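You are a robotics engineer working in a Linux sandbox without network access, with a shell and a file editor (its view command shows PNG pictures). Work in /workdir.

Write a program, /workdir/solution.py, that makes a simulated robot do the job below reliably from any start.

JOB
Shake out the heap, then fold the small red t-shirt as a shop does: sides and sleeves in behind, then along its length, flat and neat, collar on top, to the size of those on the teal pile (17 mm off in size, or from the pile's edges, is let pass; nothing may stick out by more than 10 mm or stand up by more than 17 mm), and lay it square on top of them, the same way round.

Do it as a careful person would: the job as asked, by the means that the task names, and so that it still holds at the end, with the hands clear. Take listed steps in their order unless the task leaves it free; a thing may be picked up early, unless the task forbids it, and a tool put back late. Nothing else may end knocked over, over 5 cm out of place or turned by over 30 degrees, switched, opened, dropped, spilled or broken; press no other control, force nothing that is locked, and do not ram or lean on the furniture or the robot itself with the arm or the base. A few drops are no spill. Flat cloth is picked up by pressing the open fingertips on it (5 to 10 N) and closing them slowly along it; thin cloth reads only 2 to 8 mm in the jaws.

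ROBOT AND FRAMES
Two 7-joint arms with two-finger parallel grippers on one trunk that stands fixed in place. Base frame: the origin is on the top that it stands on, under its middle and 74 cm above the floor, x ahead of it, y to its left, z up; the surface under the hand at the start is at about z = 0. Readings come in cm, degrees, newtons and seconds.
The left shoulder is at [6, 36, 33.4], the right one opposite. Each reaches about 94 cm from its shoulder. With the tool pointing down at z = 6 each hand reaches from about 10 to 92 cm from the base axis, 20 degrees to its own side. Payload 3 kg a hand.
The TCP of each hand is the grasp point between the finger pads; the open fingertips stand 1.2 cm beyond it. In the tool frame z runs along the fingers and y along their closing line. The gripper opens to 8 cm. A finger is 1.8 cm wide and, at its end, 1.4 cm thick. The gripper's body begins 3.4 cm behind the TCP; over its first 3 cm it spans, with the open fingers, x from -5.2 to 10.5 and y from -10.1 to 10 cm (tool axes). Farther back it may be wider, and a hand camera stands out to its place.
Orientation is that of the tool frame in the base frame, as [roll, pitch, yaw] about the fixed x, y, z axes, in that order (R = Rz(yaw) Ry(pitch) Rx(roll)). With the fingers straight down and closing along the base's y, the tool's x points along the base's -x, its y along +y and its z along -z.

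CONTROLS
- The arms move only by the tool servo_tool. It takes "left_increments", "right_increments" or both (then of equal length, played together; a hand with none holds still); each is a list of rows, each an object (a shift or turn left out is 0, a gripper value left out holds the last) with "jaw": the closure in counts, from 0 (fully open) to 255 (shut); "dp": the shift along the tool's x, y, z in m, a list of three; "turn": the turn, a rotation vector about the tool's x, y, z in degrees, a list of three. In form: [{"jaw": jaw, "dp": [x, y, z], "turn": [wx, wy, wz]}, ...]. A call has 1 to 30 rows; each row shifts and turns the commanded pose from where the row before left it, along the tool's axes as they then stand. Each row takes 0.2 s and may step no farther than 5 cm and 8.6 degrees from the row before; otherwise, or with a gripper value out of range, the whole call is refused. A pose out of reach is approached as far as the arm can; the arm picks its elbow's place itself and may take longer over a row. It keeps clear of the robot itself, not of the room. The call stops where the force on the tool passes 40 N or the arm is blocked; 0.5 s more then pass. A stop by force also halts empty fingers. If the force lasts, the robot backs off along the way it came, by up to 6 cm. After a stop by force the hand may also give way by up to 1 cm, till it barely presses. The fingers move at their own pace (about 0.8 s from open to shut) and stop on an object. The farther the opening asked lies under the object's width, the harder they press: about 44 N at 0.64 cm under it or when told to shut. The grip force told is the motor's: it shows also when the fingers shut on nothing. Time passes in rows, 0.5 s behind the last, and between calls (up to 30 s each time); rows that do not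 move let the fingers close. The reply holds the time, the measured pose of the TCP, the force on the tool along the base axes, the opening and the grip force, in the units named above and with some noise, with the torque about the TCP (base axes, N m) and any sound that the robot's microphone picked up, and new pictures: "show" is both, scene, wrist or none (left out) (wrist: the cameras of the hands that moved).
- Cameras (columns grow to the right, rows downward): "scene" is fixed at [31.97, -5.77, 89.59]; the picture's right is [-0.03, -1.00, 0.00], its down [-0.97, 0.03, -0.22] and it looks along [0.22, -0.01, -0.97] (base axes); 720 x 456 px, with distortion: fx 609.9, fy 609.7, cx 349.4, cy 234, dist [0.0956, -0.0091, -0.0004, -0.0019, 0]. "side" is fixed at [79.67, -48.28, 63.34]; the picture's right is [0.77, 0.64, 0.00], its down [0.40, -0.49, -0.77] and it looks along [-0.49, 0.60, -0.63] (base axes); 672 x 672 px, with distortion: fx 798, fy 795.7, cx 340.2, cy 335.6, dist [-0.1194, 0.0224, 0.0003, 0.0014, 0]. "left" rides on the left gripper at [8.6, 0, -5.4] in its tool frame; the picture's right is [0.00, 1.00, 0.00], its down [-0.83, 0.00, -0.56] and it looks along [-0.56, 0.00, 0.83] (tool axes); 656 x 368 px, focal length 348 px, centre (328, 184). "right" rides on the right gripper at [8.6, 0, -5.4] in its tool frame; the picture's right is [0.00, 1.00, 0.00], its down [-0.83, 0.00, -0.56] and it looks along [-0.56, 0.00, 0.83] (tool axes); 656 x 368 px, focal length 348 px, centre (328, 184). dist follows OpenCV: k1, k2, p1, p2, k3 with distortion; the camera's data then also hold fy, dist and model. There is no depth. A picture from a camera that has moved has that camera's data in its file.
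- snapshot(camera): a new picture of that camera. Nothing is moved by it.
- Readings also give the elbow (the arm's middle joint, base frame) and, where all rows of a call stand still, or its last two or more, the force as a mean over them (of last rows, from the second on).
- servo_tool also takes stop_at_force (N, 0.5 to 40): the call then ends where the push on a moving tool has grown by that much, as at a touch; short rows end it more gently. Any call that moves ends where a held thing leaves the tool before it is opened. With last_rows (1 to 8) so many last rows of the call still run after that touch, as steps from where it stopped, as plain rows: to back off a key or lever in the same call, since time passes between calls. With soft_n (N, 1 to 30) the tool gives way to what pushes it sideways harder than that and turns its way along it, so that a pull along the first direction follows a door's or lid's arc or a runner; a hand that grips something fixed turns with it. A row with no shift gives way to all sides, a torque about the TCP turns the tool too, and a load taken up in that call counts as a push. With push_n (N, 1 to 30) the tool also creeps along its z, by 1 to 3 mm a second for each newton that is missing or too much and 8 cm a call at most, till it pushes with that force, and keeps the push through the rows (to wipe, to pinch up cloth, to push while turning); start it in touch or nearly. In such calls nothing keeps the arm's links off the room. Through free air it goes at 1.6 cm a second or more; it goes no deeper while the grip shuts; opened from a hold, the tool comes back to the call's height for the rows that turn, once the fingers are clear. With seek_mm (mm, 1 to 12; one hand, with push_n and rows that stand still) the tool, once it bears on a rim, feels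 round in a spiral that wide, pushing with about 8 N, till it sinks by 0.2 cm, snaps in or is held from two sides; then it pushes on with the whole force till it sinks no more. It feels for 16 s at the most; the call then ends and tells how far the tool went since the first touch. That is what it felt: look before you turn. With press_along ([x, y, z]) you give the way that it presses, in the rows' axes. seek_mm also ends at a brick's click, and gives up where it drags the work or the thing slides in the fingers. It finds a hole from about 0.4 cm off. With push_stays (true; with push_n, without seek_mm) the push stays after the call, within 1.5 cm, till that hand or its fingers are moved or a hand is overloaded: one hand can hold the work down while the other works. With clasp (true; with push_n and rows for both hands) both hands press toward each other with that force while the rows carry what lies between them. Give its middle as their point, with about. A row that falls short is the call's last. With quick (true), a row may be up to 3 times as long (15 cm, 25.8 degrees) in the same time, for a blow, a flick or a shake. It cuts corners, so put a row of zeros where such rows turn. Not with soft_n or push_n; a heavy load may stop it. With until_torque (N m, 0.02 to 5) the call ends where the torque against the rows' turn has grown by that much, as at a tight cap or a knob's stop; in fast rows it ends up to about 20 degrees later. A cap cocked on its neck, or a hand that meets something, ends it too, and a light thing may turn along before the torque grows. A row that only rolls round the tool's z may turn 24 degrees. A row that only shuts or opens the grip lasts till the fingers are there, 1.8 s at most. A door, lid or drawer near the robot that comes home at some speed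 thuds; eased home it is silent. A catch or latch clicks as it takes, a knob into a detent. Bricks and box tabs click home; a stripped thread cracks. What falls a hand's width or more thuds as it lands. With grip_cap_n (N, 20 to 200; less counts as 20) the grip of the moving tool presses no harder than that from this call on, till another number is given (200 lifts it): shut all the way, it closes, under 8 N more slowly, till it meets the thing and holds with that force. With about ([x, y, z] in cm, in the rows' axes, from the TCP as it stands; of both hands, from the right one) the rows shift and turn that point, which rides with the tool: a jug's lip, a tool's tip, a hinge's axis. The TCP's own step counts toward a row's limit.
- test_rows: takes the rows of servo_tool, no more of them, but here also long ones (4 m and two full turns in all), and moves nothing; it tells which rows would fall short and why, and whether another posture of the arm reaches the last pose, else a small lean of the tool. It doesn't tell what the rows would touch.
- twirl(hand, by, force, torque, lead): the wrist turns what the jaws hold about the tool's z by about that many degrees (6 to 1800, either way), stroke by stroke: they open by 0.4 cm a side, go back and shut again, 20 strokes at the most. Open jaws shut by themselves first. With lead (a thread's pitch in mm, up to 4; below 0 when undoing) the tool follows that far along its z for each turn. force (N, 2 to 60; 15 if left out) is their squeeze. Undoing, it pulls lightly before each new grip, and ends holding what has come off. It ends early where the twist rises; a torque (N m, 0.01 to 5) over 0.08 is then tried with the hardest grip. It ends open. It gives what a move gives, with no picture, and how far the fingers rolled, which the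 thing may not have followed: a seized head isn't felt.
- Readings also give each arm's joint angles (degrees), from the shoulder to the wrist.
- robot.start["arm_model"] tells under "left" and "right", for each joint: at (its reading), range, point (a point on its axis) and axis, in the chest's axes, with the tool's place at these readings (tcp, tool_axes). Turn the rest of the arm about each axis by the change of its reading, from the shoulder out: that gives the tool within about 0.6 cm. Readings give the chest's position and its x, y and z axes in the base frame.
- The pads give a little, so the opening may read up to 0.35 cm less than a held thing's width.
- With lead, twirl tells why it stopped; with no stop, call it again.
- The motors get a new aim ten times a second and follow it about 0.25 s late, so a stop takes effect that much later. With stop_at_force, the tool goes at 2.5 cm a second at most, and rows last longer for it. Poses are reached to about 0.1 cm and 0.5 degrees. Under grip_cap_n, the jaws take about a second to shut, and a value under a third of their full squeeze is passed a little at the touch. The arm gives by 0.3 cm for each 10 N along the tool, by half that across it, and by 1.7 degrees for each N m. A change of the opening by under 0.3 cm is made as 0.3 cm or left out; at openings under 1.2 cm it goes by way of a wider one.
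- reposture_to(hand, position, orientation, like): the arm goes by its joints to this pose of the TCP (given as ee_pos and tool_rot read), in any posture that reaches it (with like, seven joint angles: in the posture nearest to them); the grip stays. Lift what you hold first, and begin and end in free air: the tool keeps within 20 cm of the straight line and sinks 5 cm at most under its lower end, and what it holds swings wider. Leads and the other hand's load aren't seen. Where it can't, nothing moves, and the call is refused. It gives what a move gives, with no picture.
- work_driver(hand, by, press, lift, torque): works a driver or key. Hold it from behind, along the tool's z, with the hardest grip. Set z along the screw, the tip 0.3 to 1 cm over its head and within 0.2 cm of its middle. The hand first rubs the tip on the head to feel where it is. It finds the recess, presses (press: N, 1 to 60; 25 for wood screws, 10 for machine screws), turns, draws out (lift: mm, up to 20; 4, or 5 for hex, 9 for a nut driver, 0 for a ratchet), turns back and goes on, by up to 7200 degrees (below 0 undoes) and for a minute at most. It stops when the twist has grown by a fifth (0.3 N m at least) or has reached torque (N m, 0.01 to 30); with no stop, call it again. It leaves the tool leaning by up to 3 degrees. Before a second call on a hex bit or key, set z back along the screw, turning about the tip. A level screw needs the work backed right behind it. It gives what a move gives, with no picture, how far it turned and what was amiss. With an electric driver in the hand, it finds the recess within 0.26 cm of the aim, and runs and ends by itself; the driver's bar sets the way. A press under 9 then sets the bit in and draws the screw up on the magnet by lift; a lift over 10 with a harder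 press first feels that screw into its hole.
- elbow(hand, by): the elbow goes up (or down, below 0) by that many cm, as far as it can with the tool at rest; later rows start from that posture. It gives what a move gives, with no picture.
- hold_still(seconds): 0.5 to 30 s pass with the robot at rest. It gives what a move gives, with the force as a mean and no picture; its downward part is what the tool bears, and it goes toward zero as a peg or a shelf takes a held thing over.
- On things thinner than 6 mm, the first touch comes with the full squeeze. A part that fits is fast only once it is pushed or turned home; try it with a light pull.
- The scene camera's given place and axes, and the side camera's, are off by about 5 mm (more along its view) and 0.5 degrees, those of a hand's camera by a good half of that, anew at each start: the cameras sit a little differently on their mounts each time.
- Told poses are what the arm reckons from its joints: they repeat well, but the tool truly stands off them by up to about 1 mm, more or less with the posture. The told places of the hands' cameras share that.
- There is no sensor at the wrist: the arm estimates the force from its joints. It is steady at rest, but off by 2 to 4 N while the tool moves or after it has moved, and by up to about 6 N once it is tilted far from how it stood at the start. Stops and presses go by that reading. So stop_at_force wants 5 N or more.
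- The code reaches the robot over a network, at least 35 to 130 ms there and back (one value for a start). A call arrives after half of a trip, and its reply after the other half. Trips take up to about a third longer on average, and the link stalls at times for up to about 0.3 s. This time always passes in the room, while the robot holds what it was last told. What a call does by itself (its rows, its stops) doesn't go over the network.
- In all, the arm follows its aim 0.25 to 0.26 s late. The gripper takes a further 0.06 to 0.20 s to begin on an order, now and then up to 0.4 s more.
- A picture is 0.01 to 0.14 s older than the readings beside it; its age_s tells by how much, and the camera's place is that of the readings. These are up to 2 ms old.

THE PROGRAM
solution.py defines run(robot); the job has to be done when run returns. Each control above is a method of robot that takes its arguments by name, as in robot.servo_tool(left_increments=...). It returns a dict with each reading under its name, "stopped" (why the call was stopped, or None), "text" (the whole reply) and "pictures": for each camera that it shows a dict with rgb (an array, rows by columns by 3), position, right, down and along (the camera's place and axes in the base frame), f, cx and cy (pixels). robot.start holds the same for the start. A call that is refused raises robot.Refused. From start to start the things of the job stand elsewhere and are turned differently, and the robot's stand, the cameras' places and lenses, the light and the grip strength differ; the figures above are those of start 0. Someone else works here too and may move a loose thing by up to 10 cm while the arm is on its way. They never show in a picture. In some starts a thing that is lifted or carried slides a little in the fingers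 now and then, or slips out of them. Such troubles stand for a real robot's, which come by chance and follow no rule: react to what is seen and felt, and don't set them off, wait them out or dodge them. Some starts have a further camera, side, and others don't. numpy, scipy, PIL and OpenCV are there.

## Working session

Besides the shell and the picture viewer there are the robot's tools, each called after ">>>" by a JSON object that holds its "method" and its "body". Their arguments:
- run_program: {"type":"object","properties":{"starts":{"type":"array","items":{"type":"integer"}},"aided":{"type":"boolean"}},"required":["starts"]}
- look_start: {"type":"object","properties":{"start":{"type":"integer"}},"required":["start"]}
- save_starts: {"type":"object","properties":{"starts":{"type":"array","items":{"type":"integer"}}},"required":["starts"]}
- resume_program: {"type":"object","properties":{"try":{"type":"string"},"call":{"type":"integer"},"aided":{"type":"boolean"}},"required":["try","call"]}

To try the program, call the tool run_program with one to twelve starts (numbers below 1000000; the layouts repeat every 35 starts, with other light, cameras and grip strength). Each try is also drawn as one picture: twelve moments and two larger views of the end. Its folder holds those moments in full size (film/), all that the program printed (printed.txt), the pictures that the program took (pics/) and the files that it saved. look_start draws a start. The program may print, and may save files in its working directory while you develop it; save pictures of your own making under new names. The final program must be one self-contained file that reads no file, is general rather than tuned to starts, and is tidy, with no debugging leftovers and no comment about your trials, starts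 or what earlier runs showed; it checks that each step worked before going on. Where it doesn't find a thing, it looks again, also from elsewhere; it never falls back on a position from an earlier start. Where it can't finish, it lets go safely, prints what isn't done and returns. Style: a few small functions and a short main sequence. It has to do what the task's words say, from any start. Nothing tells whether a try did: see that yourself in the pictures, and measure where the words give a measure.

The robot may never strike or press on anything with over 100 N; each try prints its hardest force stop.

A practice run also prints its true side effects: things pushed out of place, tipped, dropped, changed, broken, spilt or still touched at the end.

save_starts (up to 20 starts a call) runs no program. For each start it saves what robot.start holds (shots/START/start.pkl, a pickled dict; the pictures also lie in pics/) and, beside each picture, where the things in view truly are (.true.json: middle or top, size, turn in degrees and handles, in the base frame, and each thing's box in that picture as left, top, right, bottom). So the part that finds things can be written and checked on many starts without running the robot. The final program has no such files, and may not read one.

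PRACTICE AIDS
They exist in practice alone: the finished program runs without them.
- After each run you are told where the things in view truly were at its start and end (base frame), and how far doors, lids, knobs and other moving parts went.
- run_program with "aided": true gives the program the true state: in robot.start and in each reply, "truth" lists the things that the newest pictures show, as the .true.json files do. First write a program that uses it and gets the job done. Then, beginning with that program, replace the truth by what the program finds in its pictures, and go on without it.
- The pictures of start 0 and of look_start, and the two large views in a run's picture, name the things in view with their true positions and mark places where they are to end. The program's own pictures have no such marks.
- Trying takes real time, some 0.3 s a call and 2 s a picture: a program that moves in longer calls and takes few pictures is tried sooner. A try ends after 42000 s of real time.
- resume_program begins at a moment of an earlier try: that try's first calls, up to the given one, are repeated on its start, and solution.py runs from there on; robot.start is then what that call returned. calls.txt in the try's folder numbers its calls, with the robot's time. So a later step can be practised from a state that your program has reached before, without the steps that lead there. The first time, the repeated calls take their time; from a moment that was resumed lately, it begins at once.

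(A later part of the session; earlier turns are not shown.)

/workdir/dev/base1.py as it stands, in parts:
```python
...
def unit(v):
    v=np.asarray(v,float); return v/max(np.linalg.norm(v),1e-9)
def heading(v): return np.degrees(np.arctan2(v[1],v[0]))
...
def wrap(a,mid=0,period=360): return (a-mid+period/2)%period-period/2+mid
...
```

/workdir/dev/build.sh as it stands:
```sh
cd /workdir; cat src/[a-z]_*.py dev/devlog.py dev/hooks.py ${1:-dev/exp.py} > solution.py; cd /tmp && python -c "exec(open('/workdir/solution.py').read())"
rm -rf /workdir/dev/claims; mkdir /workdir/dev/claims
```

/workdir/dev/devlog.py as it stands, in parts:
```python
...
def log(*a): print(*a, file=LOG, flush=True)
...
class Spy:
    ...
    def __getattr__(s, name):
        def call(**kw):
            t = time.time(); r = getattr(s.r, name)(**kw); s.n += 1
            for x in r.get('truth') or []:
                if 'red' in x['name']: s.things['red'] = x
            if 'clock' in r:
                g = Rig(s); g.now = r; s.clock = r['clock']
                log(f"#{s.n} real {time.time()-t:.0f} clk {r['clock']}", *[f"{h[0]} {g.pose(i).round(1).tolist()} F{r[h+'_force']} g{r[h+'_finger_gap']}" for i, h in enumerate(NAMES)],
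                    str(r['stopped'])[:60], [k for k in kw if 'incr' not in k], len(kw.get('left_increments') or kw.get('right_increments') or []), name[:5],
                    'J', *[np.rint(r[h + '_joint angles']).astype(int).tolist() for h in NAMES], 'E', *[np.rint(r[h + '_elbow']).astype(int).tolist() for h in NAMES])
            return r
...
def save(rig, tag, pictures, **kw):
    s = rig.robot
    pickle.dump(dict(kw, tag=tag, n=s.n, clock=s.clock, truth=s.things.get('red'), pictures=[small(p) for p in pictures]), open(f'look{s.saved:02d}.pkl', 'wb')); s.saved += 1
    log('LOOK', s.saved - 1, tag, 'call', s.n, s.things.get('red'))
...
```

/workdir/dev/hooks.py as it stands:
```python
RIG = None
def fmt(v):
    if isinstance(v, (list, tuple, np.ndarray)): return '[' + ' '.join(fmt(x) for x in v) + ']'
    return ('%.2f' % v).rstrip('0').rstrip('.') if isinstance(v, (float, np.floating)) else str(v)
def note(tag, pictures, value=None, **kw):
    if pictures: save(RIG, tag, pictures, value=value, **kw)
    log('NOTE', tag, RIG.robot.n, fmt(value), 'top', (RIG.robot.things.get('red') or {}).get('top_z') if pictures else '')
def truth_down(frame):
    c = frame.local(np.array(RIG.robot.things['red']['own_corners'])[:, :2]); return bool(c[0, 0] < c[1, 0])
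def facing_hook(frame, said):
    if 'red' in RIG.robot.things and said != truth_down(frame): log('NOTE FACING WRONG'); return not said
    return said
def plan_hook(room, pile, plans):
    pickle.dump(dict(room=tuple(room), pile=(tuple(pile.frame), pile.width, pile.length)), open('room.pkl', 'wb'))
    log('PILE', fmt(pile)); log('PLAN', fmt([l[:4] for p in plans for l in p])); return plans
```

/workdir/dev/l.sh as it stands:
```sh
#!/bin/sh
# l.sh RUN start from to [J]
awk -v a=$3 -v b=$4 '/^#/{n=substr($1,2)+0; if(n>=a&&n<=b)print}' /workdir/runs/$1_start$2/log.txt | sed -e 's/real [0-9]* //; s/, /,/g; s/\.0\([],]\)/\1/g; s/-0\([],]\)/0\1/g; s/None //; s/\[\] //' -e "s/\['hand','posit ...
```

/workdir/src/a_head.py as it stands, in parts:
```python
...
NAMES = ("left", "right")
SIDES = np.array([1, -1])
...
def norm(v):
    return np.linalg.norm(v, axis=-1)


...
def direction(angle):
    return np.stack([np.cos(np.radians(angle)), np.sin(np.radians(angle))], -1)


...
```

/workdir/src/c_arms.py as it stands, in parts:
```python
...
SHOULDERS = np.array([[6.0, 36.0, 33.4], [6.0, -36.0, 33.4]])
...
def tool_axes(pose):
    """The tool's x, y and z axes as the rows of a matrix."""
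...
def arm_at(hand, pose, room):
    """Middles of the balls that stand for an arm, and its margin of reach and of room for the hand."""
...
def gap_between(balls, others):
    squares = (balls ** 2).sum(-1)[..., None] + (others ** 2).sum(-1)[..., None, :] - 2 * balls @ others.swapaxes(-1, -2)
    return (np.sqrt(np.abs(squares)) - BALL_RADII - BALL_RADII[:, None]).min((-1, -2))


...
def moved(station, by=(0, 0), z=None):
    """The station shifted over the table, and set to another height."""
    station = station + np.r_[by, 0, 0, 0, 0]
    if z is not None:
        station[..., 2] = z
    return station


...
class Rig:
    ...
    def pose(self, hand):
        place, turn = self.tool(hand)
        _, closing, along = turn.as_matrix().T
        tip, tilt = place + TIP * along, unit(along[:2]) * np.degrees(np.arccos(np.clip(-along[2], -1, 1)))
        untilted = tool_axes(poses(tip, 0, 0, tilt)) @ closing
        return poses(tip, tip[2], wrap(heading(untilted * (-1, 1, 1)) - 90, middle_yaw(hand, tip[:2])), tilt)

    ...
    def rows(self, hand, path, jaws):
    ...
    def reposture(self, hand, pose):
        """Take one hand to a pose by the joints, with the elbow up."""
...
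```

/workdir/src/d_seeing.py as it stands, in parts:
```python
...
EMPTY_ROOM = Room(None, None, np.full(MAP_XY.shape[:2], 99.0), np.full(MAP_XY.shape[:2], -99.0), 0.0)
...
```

```bash
cd /workdir; for s in 35 36 37 40 42 43 46 49 52 59 63; do echo "== $s $(grep NOTE runs/019_start$s/log.txt | tail -1 | cut -c1-30)"; dev/l.sh 019 $s 1 999 J | tail -2 | sed 's/clk [0-9.]* //; s/F\[[^]]*\] g[0-9.]* //g; s/stopped in row//; s/the arm was blocked//'; done
```

```text
== 35 NOTE sidepat 148 [17.45 18.05 
#150 l [22.9,11.6,16,-123,-26.1,-14.3] r [12.2,-5.9,16,56.7,-30.8,-13.1] repos J [42,-20,0,166,37,50,-110] [65,-9,2,155,26,62,-8] E [4,38,66] [7,-33,66]
#151 l [21,8.6,5.1,-123.2,-8.5,-10.5] r [14.1,-2.7,4.6,56.8,-3,-2.7] 6 servo J [162,-16,-120,171,-26,0,-56] [71,8,6,163,7,13,13] E [20,33,63] [9,-24,64]
== 36 NOTE sidepat 143 [16 16.6 17.6
#145 l [25,10.1,16,-120,-11.1,-1.8] r [14.1,-7.4,16,59.7,-18,-3.3] repos J [16,-23,38,164,34,46,-96] [35,-24,35,165,37,53,-21] E [-2,33,65] [-2,-36,65]
#146 l [23.1,7.1,5.1,-120,-6.6,-9.3] r [16,-4.2,5.4,60.1,-0.9,1.1]  4 (left hand):  (arm near  4 servo J [20,9,44,165,50,6,-106] [37,6,30,167,-15,7,22] E [14,27,64] [12,-26,64]
== 37 NOTE sidepat 128 [15.45 16.1 1
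#133 l [42,22,44,-90,0.1,0] r [47.3,-43.2,32,45.1,-0.1,0.2] repos J [21,-32,0,132,0,80,-69] [-10,-22,0,142,0,60,-55] E [-3,39,65] [2,-35,66]
#134 l [25.1,9.5,16,-121.3,-11.1,-1.4] r [47.3,-43.2,32,45,-0.1,0.2] repos J [18,-21,36,163,32,45,-95] [-10,-22,0,142,0,60,-55] E [0,33,65] [2,-35,66]
== 40 NOTE hem 54 [[-2 -19.36] 0 1 N
#58 l [42,22,44,-90,-0.1,0.2] r [56.1,-25,16,212.6,-8.1,-5.4] repos J [21,-31,0,132,0,80,-69] [1,12,12,127,-8,50,-194] E [-3,39,65] [21,-34,63]
#59 l [42,22,44,-89.9,-0.2,0.1] r [42.3,-57.1,32,45.1,-0.1,0.2] repos J [21,-31,0,132,0,80,-69] [-30,-22,-1,142,0,60,-75] E [-3,39,65] [2,-34,66]
== 42 NOTE side 126 [-8.15 -8.6 -8.6
#128 l [21.9,10.4,15.9,-119.9,-23.2,-0.4] r [12.1,-7.7,16,60,-20.4,-7] repos J [22,-19,29,162,33,56,-95] [41,-22,31,164,34,56,-16] E [2,34,66] [-1,-36,65]
#129 l [20.3,7.4,5.7,-119.6,-8.5,-9] r [13.9,-4.5,5,60.3,-2.5,-2.3] 4 servo J [160,-16,-116,170,-33,4,-44] [42,6,30,166,-7,11,19] E [20,33,63] [11,-26,64]
== 43 NOTE neck 77 0.52 top 2.6
#80 l [38.1,63,32,-45.2,0,0] r [42,-21.9,44,90,0.1,0.1] repos J [-38,-22,-2,142,-1,60,-85] [21,-31,0,132,0,80,-69] E [2,34,66] [-3,-39,65]
#81 l [38.2,63,32,-45.2,0,0] r [39.8,-26.2,23,151,-8.5,4.8] repos J [-38,-22,-2,142,-1,60,-85] [-3,-24,16,155,16,56,-149] E [2,34,66] [1,-33,66]
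== 46 NOTE lengthpat 171 [-0.19 22.9
#180 l [40.3,-5.4,1.8,-112.6,-4.6,-11.3] r [35.5,-16.7,1.8,67.8,4.4,11.3] ['push_n','grip_cap_n'] 14 servo J [19,34,26,131,-11,14,-61] [-14,30,54,158,66,-18,-101] E [27,25,55] [27,-35,58]
#181 l [40.3,-5.4,1.8,-112.6,-4.6,-11.3] r [35.5,-16.7,1.9,67.9,4.4,11.3]  1 (left hand):  (arm near  1 servo J [19,34,26,131,-11,14,-61] [-14,30,54,158,66,-18,-101] E [27,25,55] [27,-34,58]
== 49 NOTE neck 76 0.72 top 2.9
#85 l [42.5,57,32,-45.2,0.1,-0.1] r [41.9,-22,44.1,90.2,0.1,-0.1] repos J [-29,-22,-1,142,0,60,-75] [21,-32,0,132,0,80,-69] E [2,34,66] [-3,-39,65]
#86 l [42.5,57,32,-45.2,0.1,-0.1] r [39.1,-32.3,23,138.9,-14.9,13.1] repos J [-29,-22,-1,142,0,60,-75] [-13,-21,13,153,19,65,-152] E [2,34,66] [3,-33,66]
== 52 NOTE side 119 [-9.05 -9.35 -9.
#121 l [16,-18.5,16,-42.3,-4.8,-22.9] r [31.3,-32.3,16,137.4,-19.3,17.6] repos J [81,10,2,139,40,11,2] [-11,-22,10,167,24,58,-157] E [8,22,63] [2,-34,66]
#122 l [18,-20.4,7.5,-42.4,5.1,-12.5] r [28.6,-29.7,5,137.4,-19.3,17.6] 4 servo J [96,26,-15,130,16,11,25] [-4,0,12,170,39,33,-166] E [6,15,58] [14,-35,65]
== 59 NOTE side 114 [-8.1 -8.3 -8.65
#120 l [30.4,4.9,1.1,-131.7,-8,-9.1] r [22.2,-4.4,1.1,48.8,7.8,8.8] ['grip_cap_n'] 1 servo J [26,22,25,153,30,6,-112] [26,23,22,150,-114,9,110] E [21,25,60] [22,-25,59]
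#121 l [55.8,-17.3,7,-131.2,-7.9,-9] r [47.4,-26.9,7.1,48,8.2,8.9]  28 (left hand):  (arm near 30 servo J [35,51,12,81,4,49,-90] [-6,11,21,156,33,5,-66] E [29,18,47] [20,-34,63]
== 63 NOTE side 125 [-7.85 -8.55 -8.
#127 l [24,10.8,16,-119.8,-11.1,-2] r [14.9,-7.7,16,60.1,-18.3,-3.5] repos J [16,-26,39,166,36,47,-96] [34,-24,35,165,36,53,-22] E [-3,33,65] [-2,-36,65]
#128 l [22.4,7.4,4.3,-119.7,-6.2,-9.6] r [16.5,-4.2,4.4,60.2,-0.2,1.4]  4 (left hand):  (arm near  4 servo J [18,12,46,165,54,2,-110] [45,9,19,166,-26,5,30] E [16,26,63] [13,-25,63]
```

```bash
cd /workdir; for s in 35 36 37 40 42 43 46 49 52 59 61 63; do echo "== $s: $(grep NOTE runs/019_start$s/log.txt | grep -v -e survey -e ' hem ' | cut -c6- | tr '\n' ';')"; done;  python dev/v.py 019 35 36 37 42 46 52 59 61 63 tags=flat S=4 n=7 v='(-4,45)'
```

```text
== 35: PARAMS (0, 1.0) 1 3.0;flat 72 [0.62 [18.85 23.95]] top 2.4;neck 77 0.32 top 2.4;flat 87 [0.6 [19.9 23.95]] top 3.2;flat 97 [0.5 [24 23.7]] top 2.4;side 111 [9.1 9.6 9.7 9.6 9.6] top 2.3;side 125 [-8.25 -8.5 -8.4 -8.4 -8.75] top 3.0;sidepat 148 [17.45 18.05 18.95 18.95 18.35 18.75 18.9] top 2.9;
== 36: PARAMS (0.1, 1.8) 1 3.8;flat 72 [0.93 [21.85 21.2]] top 3.3;neck 77 0.61 top 3.3;flat 92 [0.86 [22.1 24.65]] top 3.2;side 106 [7.95 8.45 9 9.05 10.05] top 3.2;side 120 [-8 -8.4 -8.95 -9.25 -9.85] top 3.8;sidepat 143 [16 16.6 17.6 18.45 19.15 19.4 20.3] top 3.2;
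== 37: PARAMS (0.1, 1.8) 1 3.0;flat 72 [0.6 [24.2 24.4]] top 1.9;neck 77 0.71 top 1.9;side 91 [7.8 7.85 8.25 8.4 8.85] top 3.2;side 105 [-8 -8.25 -8.55 -8.85 -9.3] top 3.9;sidepat 128 [15.45 16.1 16.4 16.8 17.35 17.7 18.2] top 3.9;
== 40: PARAMS (0.1, 1.8) 0 3.0;
== 42: PARAMS (0, 1.0) 0 3.0;flat 73 [0.53 [19.8 24.7]] top 2.1;neck 78 0.65 top 2.1;flat 88 [0.62 [20.65 24.8]] top 1.9;flat 98 [0.6 [20.75 24.8]] top 1.9;side 112 [8.45 8.55 8.65 8.85 9] top 4.5;side 126 [-8.15 -8.6 -8.6 -8.6 -8.65] top 3.1;
== 43: PARAMS (0.1, 1.8) 0 3.8;flat 72 [0.68 [22.45 21.2]] top 2.6;neck 77 0.52 top 2.6;
== 46: PARAMS (0, 1.0) 1 3.0;flat 72 [1.03 [23.5 21.5]] top 2.5;neck 77 0.56 top 2.5;flat 87 [1.03 [23.45 25.5]] top 2.5;side 101 [8.45 8.7 8.95 8.75 8.6] top 2.5;side 115 [-8.75 -8.75 -8.7 -8.45 -8.4] top 3.5;sidepat 138 [17.55 18.2 17.85 17.75 17.6 17.35 17.35] top 3.1;length 152 [[17.8 17.8 17.55 17.35 17.35 17.15 17.2] -0.67 22.72] top 4.0;lengthpat 171 [-0.19 22.91] top 3.5;
== 49: PARAMS (0.1, 1.8) 1 3.0;flat 72 [0.62 [21.05 19.9]] top 2.9;neck 76 0.72 top 2.9;
== 52: PARAMS (0, 1.0) 0 3.8;flat 72 [0.93 [20.3 19.85]] top 2.7;neck 76 0.64 top 2.7;flat 91 [0.78 [24.5 24.75]] top 2.0;side 105 [8.2 8.9 9.2 9.15 9.35] top 2.6;side 119 [-9.05 -9.35 -9.55 -9.3 -9.4] top 3.0;
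== 59: PARAMS (0, 1.0) 0 3.0;flat 72 [0.42 [23.7 19.85]] top 2.5;neck 76 0.57 top 2.5;flat 86 [0.42 [23.65 24.25]] top 2.3;side 100 [8.35 8.8 8.95 9.1 9.3] top 2.9;side 114 [-8.1 -8.3 -8.65 -8.5 -8.6] top 3.9;
== 61: PARAMS (0, 1.0) 1 3.8;flat 72 [0.73 [24.65 24.45]] top 1.9;neck 76 0.57 top 1.9;side 90 [8 8.35 8.5 8.7 8.95] top 2.2;side 104 [-8.35 -8.5 -8.55 -8.6 -8.95] top 2.9;sidepat 127 [16.55 16.9 17.15 17.45 17.55 17.8 18.05] top 2.8;length 141 [[17.95 17.8 17.65 17.65 17.85 17.9 17.5] 0.01 21.72] top 4.0;lengthpat 160 [-0.26 22.07] top 3.7;pile 180 [-2.09 -0.76 0.7 1.43] top 8.6;pile 199 [-2.16 -1.07 0.78 1.56] top 7.6;
== 63: PARAMS (0.1, 1.8) 0 3.0;flat 72 [0.34 [19.95 23.8]] top 2.3;neck 77 0.5 top 2.3;flat 87 [0.34 [21.1 23.8]] top 1.9;flat 97 [0.49 [21 24.2]] top 1.8;side 111 [7.7 8.1 8.75 8.7 8.9] top 4.0;side 125 [-7.85 -8.55 -8.95 -9.2 -9] top 4.2;
```

View /workdir/viz/a.jpg

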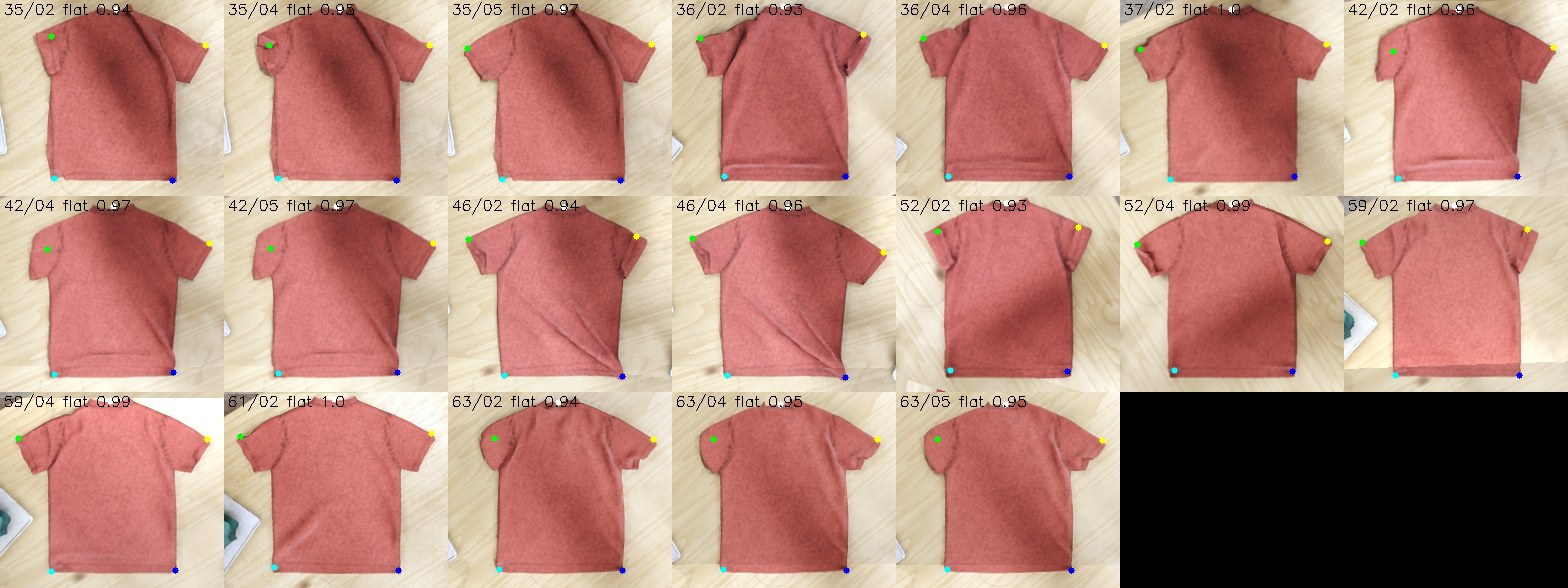

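```bash
cd /workdir; grep -E 'PLAN|NOTE' runs/019_start40/log.txt | cut -c1-420; python - <<'E'
s=open('/workdir/dev/devlog.py').read()
s=s.replace("t = time.time(); r = getattr(s.r, name)(**kw); s.n += 1","""t = time.time(); s.n += 1
            try: r = getattr(s.r, name)(**kw)
            except s.Refused as e: log('REFUSED', s.n, name, kw.get('hand'), np.round(kw.get('position', 0), 1), e); raise""").replace("if 'clock' in r:","if 'left_ee_pos' in r and name != 'test_rows':")
open('/workdir/dev/devlog.py','w').write(s)
E
cat > dev/e20.py <<'E'
def experiment(rig):
    A = np.array
    def test(path):
        t = time.time(); r = rig.robot.test_rows(**{NAMES[h] + '_increments': rig.rows(h, A(path), ()) for h in BOTH}); print('TEST %.1fs' % (time.time() - t), {k: v for k, v in r.items() if k != 'truth'})
    def rep(h, p):
        try: rig.reposture(h, A(p, float)); print('ok', np.rint(rig.now[NAMES[h] + '_joint angles']))
        except rig.robot.Refused as e: print('REF', e)
    rep(0, [25, 10.1, 16, -120, -11.1, -1.8]); rep(1, [14.1, -7.4, 16, 59.7, -18, -3.3])
    test([[[23.1, 7.1, 4, -120, -6.6, -9.3], [16, -4.2, 4, 60.1, -0.9, 1.1]]])
    a = A([[30.4, 4.9, 1.1, -131.7, -8, -9.1], [22.2, -4.4, 1.1, 48.8, 7.8, 8.8]]); b = A([[55.8, -17.3, 7, -131.2, -7.9, -9], [47.4, -26.9, 7.1, 48, 8.2, 8.9]])
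    test([a, moved((a + b) / 2, z=12), b, moved(b, z=2)])
    test([a, moved(a, (80, 0))])
    rep(1, [39.8, -26.2, 23, 151, -8.5, 4.8]); rep(0, [13.5, -12.7, 25, -29, 0, 0]); rep(0, [11, -11, 25, -29, 0, 0]); rep(0, [11, -11, 16, -29, 0, 0])
    rep(0, [39, -17, 23, -29, 0, 0])
    print(rig.robot.start['arm_model']['left'])
E
sh dev/build.sh dev/e20.py
```

```text
NOTE PARAMS (0.1, 1.8) 0 3.0
PLAN [[1.83 [[30 -27.5] 60] 0 0] [2.76 [[22.5 -30] 30] 0 1] [2.76 [[50 -5] -140] 1 0] [1.66 [[45 5] -120] 1 1] [3.21 [[32.5 -30] 50] 0 0] [2.1 [[45 2.5] -120] 0 1] [2.48 [[40 2.5] -120] 1 0] [3.54 [[50 -5] -110] 1 1] [1.98 [[25 0] -40] 0 None] [-0.75 [[47.5 2.5] -100] 1 None]]
NOTE survey 29 [3.08 22.93] top 10.1
NOTE survey 54 [1.24 28.82] top 4.4
NOTE hem 54 [[-2 -19.36] 0 1 None [[47.5 2.5] -100]] top 
```

>>> {"method": "run_program", "body": {"starts": [0], "aided": true}}

```text
start 0: the program ran to its end; ended at 15 s after 10 calls; force stops 0; side effects: none; picture: runs/020_start0/film.png
truly, at the start (base frame, cm): small red t-shirt middle [55.9, -9.7, 3.1], its own corners (two of the hem, then the upper outer ends) [[59.1, -8.6, 0.8], [56.6, -7.9, 0.1], [50.1, -1.1, 0.1], [58.6, -19.7, 0.2]], the middle of its top edge [51.5, -11.4, 0.2], 21% lying open; folded teal t-shirt middle [54.7, 26.7, 3.6], turned 68.0 degrees; folded teal t-shirt middle [53.8, 26.4, 1.5], turned 65.0 degrees; t-shirt tray middle [54.1, 26.5, 0.5], turned 66.0 degrees
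truly, at the end (base frame, cm): small red t-shirt middle [55.9, -9.7, 3.1], its own corners (two of the hem, then the upper outer ends) [[59.1, -8.6, 0.8], [56.6, -7.9, 0.1], [50.1, -1.1, 0.1], [58.6, -19.7, 0.2]], the middle of its top edge [51.5, -11.4, 0.2], 21% lying open
ok [ 16. -23.  38. 164.  34.  46. -95.]
ok [ 36. -24.  34. 165.  37.  52. -20.]
TEST 0.7s {'stopped': None, 'text': 'every row is in reach', 'every row is in reach': '', 'pictures': {}}
TEST 0.5s {'stopped': None, 'text': 'every row is in reach', 'every row is in reach': '', 'pictures': {}}
TEST 1.2s {'stopped': None, 'text': 'left hand would fall short: row 2 (row 2: the arm is stretched; short by 32.4 cm and 0.0 degrees; no clear posture reaches the last pose from here)\nright hand would fall short: row 2 (row 2: the arm would meet the other arm; short by 24.4 cm and 0.0 degrees; no clear posture reaches the last pose from here)', 'left hand would fall short': 'row 2 (row 2: the arm is stretched; short by 32.4 cm and 0.0 degrees; no clear posture reaches the last pose from here)', 'right hand would fall short': 'row 2 (row 2: the arm would meet the other arm; short by 24.4 cm and 0.0 degrees; no clear posture reaches the last pose from here)', 'pictures': {}}
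ok [  -3.  -24.   16.  155.   16.   56. -149.]
REF it found no way there; nothing moved
ok [ 79.  -7.   5. 138.   1.  49.  54.]
ok [ 78.   3.   6. 142.  -0.  35.  55.]
REF it found no way there; nothing moved
{'at': [15.19, -1.22, 6.1, 130.42, 0.19, 50.83, 21.22], 'range': [[-164.0, 164.0], [-99.0, 99.0], [-164.0, 164.0], [6.0, 174.0], [-164.0, 164.0], [-33.0, 179.0], [-209.0, 119.0]], 'point': [[6.0, 36.0, 0.0], [6.0, 36.0, 0.0], [5.35, 36.18, 31.6], [13.03, 33.18, 31.77], [45.63, 20.52, 13.89], [45.63, 20.52, 13.89], [53.83, 17.34, 3.19]], 'axis': [[0.0, 0.0, -1.0], [0.2621, 0.965, 0.0], [0.0206, -0.0056, -0.9998], [0.3631, 0.9317, 0.0023], [-0.7225, 0.28, 0.6321], [0.3612, 0.9325, -0.0002], [0.0006, 0.0, 1.0]], 'slides': [False, False, False, False, False, False, False], 'tcp': [53.82, 17.34, -6.81], 'tool_axes': [[-1.0, -0.0008, 0.0006], [-0.0008, 1.0, 0.0], [-0.0006, 0.0, -1.0]]}
```

```bash
cd /workdir; cat > dev/fk.py <<'E'
exec(open('/workdir/dev/v.py').read().split("if __name__")[0])
import re
DH=[(0,33.3,0),(0,0,-90),(0,31.6,90),(8.25,0,90),(-8.25,38.4,-90),(0,0,90),(8.8,0,90)]
SPH={1:[(0,-7,0,6),(0,-3,0,6),(0,0,-12,6),(0,0,-17,6),(0,-4,-6,6)],2:[(0,0,3,6),(0,0,7,6),(0,-12,0,6),(0,-17,0,6),(0,-6,4,6)],3:[(0,0,-6,5),(0,0,-10,6),(8,6,0,5.5),(8,2,0,5.5)],4:[(0,0,2,5.5),(0,0,6,5.5),(-8,9.5,0,6),(-8,6,0,5.5)],
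5:[(0,5.5,0,5),(0,8,0,5),(0,0,-22,6),(0,5,-18,5),(0,8,-14,3),(0,8.5,-11,3),(0,9,-8,3),(0,9.5,-5,3)],6:[(0,0,0,5),(8.5,3.5,0,5),(8.5,-1,0,4.8)],7:[(0,0,7,4.6)]}
def fk(h,J):
    q=np.array(J,float)*((-1,1,-1,-1,-1,1,-1) if h==0 else (1,1,1,-1,1,1,1)); q[5]=180-J[5]
    T=np.eye(4); T[:3,3]=(6,36*SIDES[h],0.1); out=[]
    for (a,d,al),t in zip(DH,np.radians(q)):
        al=np.radians(al); c,s,ca,sa=np.cos(t),np.sin(t),np.cos(al),np.sin(al)
        T=T@np.array([[c,-s,0,a],[s*ca,c*ca,-sa,-d*sa],[s*sa,c*sa,ca,d*ca],[0,0,0,1]]); out.append(T)
    return out
def spheres(h,J,pose,mirror=(1,1)):
    T=fk(h,J); S=[]
    for k,v in SPH.items():
        for x in v:
            p=np.array(x[:3],float); p[2 if k in (2,4,6) else 1]*=mirror[h]; S.append(np.r_[T[k-1][:3,:3]@p+T[k-1][:3,3],x[3],k])
    ax=tool_axes(pose)
    for x in [(0,y,z,3) for y in (-7,-3,3,7) for z in (-7.5,-10)]+[(8.6,0,-7,2.6)]: S.append(np.r_[pose[:3]+np.array(x[:3])@ax,x[3],8])
    return np.array(S)
def states(pat='runs/01[79]_*/log.txt'):
    for f in sorted(glob.glob(pat)):
        for l in open(f):
            if l.startswith('#') and ' J ' in l:
                P=np.array([eval(x) for x in re.findall(r' [lr] (\[[^\]]*\])',l)]); J=[eval(x) for x in re.findall(r'\[[^\]]*\]',l.split(' J ')[1])]
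                yield f[5:8]+'/'+f[14:-8]+l.split()[0],P,J,l
def gap(P,J,mirror=(1,1)):
    a,b=(spheres(h,J[h],P[h],mirror) for h in BOTH); D=norm(a[:,None,:3]-b[:,:3])-a[:,None,3]-b[:,3]; i,j=np.unravel_index(D.argmin(),D.shape); return D.min(),int(a[i,4]),int(b[j,4])
def azim(h,J,P):
    T=fk(h,J); w=T[5][:3,3]; top=T[6][:3,3]; return wrap(heading(w-top)-heading(SHOULDERS[h]-top)),norm(w-SHOULDERS[h])
E
cat > dev/t19.py <<'E'
exec(open('/workdir/dev/fk.py').read())
R=[];err=[]
for n,P,J,l in states():
    for h in BOTH:
        T=fk(h,J[h]); err.append((norm(T[6][:3,3]+21.9*T[6][:3,2]-P[h,:3]),norm(T[3][:3,3]-J[2+h])))
    g=[gap(P,J,m) for m in ((1,1),(1,-1),(-1,1),(-1,-1))]
    R.append((g[0][0],n,'BLOCK' if 'near' in l else '',g[0][1:],np.array([x[0] for x in g]),float(gap_between(*(arm_at(h,P[h],EMPTY_ROOM)[0] for h in BOTH)).round(1)),np.array([azim(h,J[h],P) for h in BOTH]).ravel()))
print(np.percentile(err,(50,99),axis=0))
R.sort(key=lambda r:r[0])
for i,r in enumerate(R):
    if i<36 or r[2]: print(i,*r[1:])
E
python dev/t19.py
```

```text
[[0.4 0.4]
 [1.1 0.9]]
0 017/3#97  (5, 5) [-0.5  2.8  2.   2.8] 3.3 [-18.6  25.8 -13.5  69.1]
1 019/59#37  (6, 5) [-0.5  8.9 -0.5  8.9] 2.7 [-0.3 59.3 -8.2 51. ]
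2 017/5#32  (7, 5) [0.1 6.9 0.1 6.9] -0.0 [-27.3  52.3  21.5  47.8]
3 017/3#99  (6, 5) [0.2 1.1 0.2 1.1] 2.4 [  3.6  26.9 -12.   68.2]
4 017/5#33  (7, 5) [0.3 6.8 0.3 6.8] 0.5 [-28.6  54.   22.2  49.2]
5 019/40#34  (7, 5) [0.8 8.7 0.8 8.7] 1.6 [-35.3  54.4  11.   50.5]
6 019/40#35  (7, 5) [0.8 8.7 0.8 8.7] 1.6 [-35.3  54.4  11.   50.5]
7 019/35#36  (6, 5) [1.  8.8 1.  8.8] 1.0 [ 0.1 56.7 -0.4 54.4]
8 017/3#95  (6, 5) [1.2 7.1 1.2 7.1] 1.7 [ 8.  49.6  0.  59.3]
9 017/0#34  (6, 5) [1.2 9.1 1.2 9.1] 1.3 [-0.  56.  -0.6 54.4]
10 019/40#32  (7, 5) [1.2 9.1 1.2 9.1] 1.4 [-34.5  53.1  10.7  49.6]
11 017/3#98  (6, 5) [1.2 3.  1.2 3. ] 3.0 [ -1.3  22.4 -10.1  70.2]
12 017/3#96  (6, 5) [1.3 7.1 1.3 7.1] 1.6 [ 8.  49.6  0.  59. ]
13 019/40#33  (7, 5) [1.3 9.1 1.3 9.1] 1.6 [-36.3  54.4  10.2  50.5]
14 019/46#97  (8, 5) [1.4 5.2 1.4 5.2] 4.1 [-2.3 56.  -0.7 36.3]
15 019/37#36  (6, 5) [1.4 9.3 1.4 9.3] 1.7 [ 1.5 51.  -0.3 54.8]
16 017/0#71  (8, 5) [1.5 5.  1.5 5. ] 4.1 [ 0.  59.  -6.1 41.5]
17 017/5#34  (6, 5) [1.8 9.9 1.8 9.9] 2.0 [-3.8 61.4  1.2 52.7]
18 019/61#61  (6, 5) [1.8 9.7 1.8 9.7] 4.7 [ 0.  55.2 -4.4 44.5]
19 019/42#108  (8, 5) [1.8 5.9 1.8 5.9] 3.9 [-3.9 54.4 -0.7 35.2]
20 017/18#33  (5, 5) [1.9 9.2 3.7 9.2] 0.9 [-32.4  48.7   1.7  59.3]
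21 019/36#102  (8, 5) [1.9 5.9 1.9 5.9] 5.0 [-1.  55.6  0.  38.9]
22 019/63#34  (6, 5) [2.  9.5 2.  9.5] 1.6 [-24.1  51.8   6.4  61. ]
23 019/63#35  (6, 5) [2.  9.5 2.  9.5] 1.6 [-24.1  51.8   6.4  61. ]
24 019/46#36  (6, 5) [2.1 9.9 2.1 9.9] 1.9 [ 0.3 53.1 -2.6 53.5]
25 019/35#32  (6, 5) [ 2.1 10.1  2.1 10.1] 2.2 [ 6.3 49.2  2.5 55.2]
26 019/42#101  (6, 5) [ 2.2 10.   2.2 10. ] 3.1 [36.3 28.1  1.3 52.7]
27 019/42#83  (6, 5) [2.2 9.7 2.2 9.7] 2.5 [-9.6 31.4  0.7 54.4]
28 017/5#88  (8, 2) [2.2 2.2 2.2 2.2] 4.5 [10.1 42.5 -5.1 28.1]
29 019/61#37  (6, 5) [ 2.2 10.2  2.2 10.2] 2.4 [ 0.2 58.6 -0.8 52.3]
30 019/36#34  (6, 5) [2.3 9.9 2.3 9.9] 2.1 [-3.9 46.4  1.2 59.3]
31 019/36#35  (6, 5) [2.3 9.9 2.3 9.9] 2.1 [-3.9 46.4  1.2 59.3]
32 019/36#36  (6, 5) [ 2.3 10.9  2.3 10.9] 2.9 [-1.6 53.1  0.2 58.2]
33 019/52#34  (6, 5) [ 2.3 10.2  2.3 10.2] 2.7 [-0.6 56.7 -1.1 51. ]
34 019/52#35  (6, 5) [ 2.3 10.2  2.3 10.2] 2.7 [-0.6 56.7 -1.1 51. ]
35 017/24#34  (6, 5) [ 2.5 10.4  2.5 10.4] 3.3 [-0.7 60.4 -3.5 51.4]
126 019/46#181 BLOCK (6, 5) [4.5 9.  0.2 7.1] 5.6 [ -4.9  44.5 -61.3  30.3]
298 019/36#146 BLOCK (7, 7) [6.9 6.9 0.5 0.5] 3.9 [38.6 26.4 10.4 25.2]
360 019/63#128 BLOCK (7, 7) [7.6 7.6 0.5 0.5] 3.8 [42.7 26.4 18.5 25.8]
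525 019/59#121 BLOCK (6, 5) [8.9 9.8 1.2 7.2] 5.9 [  2.9  64.1 -26.8  31.4]
```

```bash
cd /workdir; cat > dev/t19.py <<'E'
exec(open('/workdir/dev/fk.py').read())
R=[];Z=[]
for n,P,J,l in states():
    g=gap(P,J,(-1,1)); az=np.array([azim(h,J[h],P) for h in BOTH])
    R.append((round(g[0],1),n,'BLOCK' if 'near' in l else 'rep' if 'repos' in l else '',g[1:],az.ravel(),P[:,2]))
    for h in BOTH:
        T=fk(h,J[h]); S=SHOULDERS[h]; o=unit(T[5][:3,3]-S); e=T[3][:3,3]-S; up=unit((0,0,1)-o[2]*o); sw=np.degrees(np.arctan2(e@np.cross(up,o),e@up))*SIDES[h]
        lat=P[h,4:]@direction(heading(P[h,:2]-S[:2])+90)*SIDES[h]
        Z.append((h,'repos' in l,az[h,0]*SIDES[h],az[h,1],sw,lat,J[h][5],J[h][6],P[h,2],g[0]))
R.sort(key=lambda r:r[0])
for i,r in enumerate(R):
    if i<22 or r[2]=='BLOCK' or (r[2]=='rep' and r[0]<3): print(i,*r)
print([sum(r[0]<x for r in R) for x in (0,1,2,3,4)],len(R))
Z=np.array(Z,float); np.save('/tmp/Z.npy',Z)
im=np.full((800,1200,3),255,np.uint8)
def plot(k,x,y,c,xr,yr,t):
    ox,oy=k%3*400,k//3*400
    cv2.rectangle(im,(ox,oy),(ox+399,oy+399),(0,0,0)); cv2.putText(im,t+str(xr)+str(yr),(ox+4,oy+14),0,0.45,(0,0,0)); cv2.line(im,(ox,oy+200),(ox+400,oy+200),(200,200,200))
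    for a,b,cc in zip(x,y,c): cv2.circle(im,(int(ox+400*np.clip((a-xr[0])/(xr[1]-xr[0]),0,1)),int(oy+400-400*np.clip((b-yr[0])/(yr[1]-yr[0]),0,1))),2,(0,0,255) if cc else (255,0,0),-1)
for r in (0,1):
    z=Z[Z[:,1]==r]
    plot(3*r,z[:,3],z[:,2],z[:,9]<3,(20,75),(-120,120),'azim vs span'); plot(3*r+1,z[:,5],z[:,4],z[:,9]<3,(-40,40),(-60,60),'swivel vs lat tilt'); plot(3*r+2,z[:,5],z[:,2],z[:,6]<20,(-40,40),(-120,120),'azim vs lat tilt')
cv2.imwrite('viz/a.jpg',im)
E
python dev/t19.py
```

```text
0 -0.5 019/59#37  (6, 5) [-0.3 59.3 -8.2 51. ] [47.1 47. ]
1 -0.3 017/18#81  (5, 6) [  0.   65.2 -20.7  28.6] [18. 18.]
2 -0.2 017/18#80  (5, 6) [  0.   68.2 -14.7  25.8] [10. 10.]
3 -0.1 019/52#100  (5, 6) [ 2.7 51.4 -5.6 30.3] [18. 18.]
4 0.1 017/5#32  (7, 5) [-27.3  52.3  21.5  47.8] [3.  2.9]
5 0.1 019/61#135  (5, 5) [-18.3  69.3 -39.5  37.4] [2.2 2.2]
6 0.2 017/3#99  (6, 5) [  3.6  26.9 -12.   68.2] [18. 18.]
7 0.2 019/46#180  (5, 5) [ -4.9  44.5 -61.3  30.3] [1.8 1.8]
8 0.2 019/46#181 BLOCK (5, 5) [ -4.9  44.5 -61.3  30.3] [1.8 1.9]
9 0.3 017/5#33  (7, 5) [-28.6  54.   22.2  49.2] [0.6 0.4]
10 0.3 019/36#123  (5, 5) [ 29.3  28.1 -31.6  26.9] [4.6 4.4]
11 0.4 019/61#153  (5, 5) [-16.3  69.  -42.8  36.8] [1.7 1.7]
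12 0.5 019/36#146 BLOCK (5, 6) [38.6 26.4 10.4 25.2] [5.1 5.4]
13 0.5 019/52#99  (5, 6) [ 2.2 52.7  1.6 25.8] [9.5 9.6]
14 0.5 019/61#129 rep (5, 6) [ 19.6  30.3 -12.7  28.6] [16.  16.1]
15 0.5 019/61#145  (5, 5) [ -7.2  53.1 -54.8  29.7] [1.6 1.6]
16 0.5 019/63#128 BLOCK (5, 6) [42.7 26.4 18.5 25.8] [4.3 4.4]
17 0.6 017/1#120  (5, 5) [-12.6  48.3 -64.2  34.1] [2.5 2.4]
18 0.6 019/61#130  (5, 6) [27.4 32.  70.3 33.1] [1. 1.]
19 0.7 017/1#104  (5, 6) [38.4 32.5 38.9 28.6] [0.6 0.5]
20 0.7 019/46#164  (5, 5) [ -0.5  57.9 -31.3  36.8] [1.6 1.5]
21 0.7 019/61#134  (5, 5) [-18.8  67.8 -42.2  36.3] [2.2 2.2]
43 1.2 019/59#121 BLOCK (5, 5) [  2.9  64.1 -26.8  31.4] [7.  7.1]
52 1.4 019/46#97 rep (8, 5) [-2.3 56.  -0.7 36.3] [49.9 18. ]
57 1.5 017/0#71 rep (8, 5) [ 0.  59.  -6.1 41.5] [49.6 22.8]
66 1.8 019/42#108 rep (8, 5) [-3.9 54.4 -0.7 35.2] [49.8 18. ]
69 1.9 019/36#102 rep (8, 5) [-1.  55.6  0.  38.9] [49.8 17.9]
74 2.0 019/42#128 rep (5, 6) [ 19.3  28.1 -20.5  26.9] [15.9 16. ]
77 2.0 019/52#78 rep (5, 6) [-0.8 35.2 -6.5 32. ] [23. 25.]
86 2.1 019/46#88 rep (5, 4) [-0.1 67.6  0.6 56. ] [51.5 16.1]
90 2.2 017/5#88 rep (8, 2) [10.1 42.5 -5.1 28.1] [16. 16.]
111 2.6 017/16#31 rep (5, 7) [-26.7  61.4  19.   40. ] [18. 18.]
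121 2.7 019/35#150 rep (5, 6) [ 18.4  25.8 -11.2  32. ] [16. 16.]
123 2.7 019/42#74 rep (8, 5) [-0.4 57.9 -4.6 42.5] [51.5 22.8]
126 2.8 019/37#87 rep (8, 5) [-1.1 56.4 -0.7 35.8] [49.9 18. ]
128 2.8 019/59#116 rep (5, 6) [ 20.3  29.2 -14.   26.9] [16. 16.]
[np.int64(4), np.int64(29), np.int64(73), np.int64(135), np.int64(209)] 1937
```

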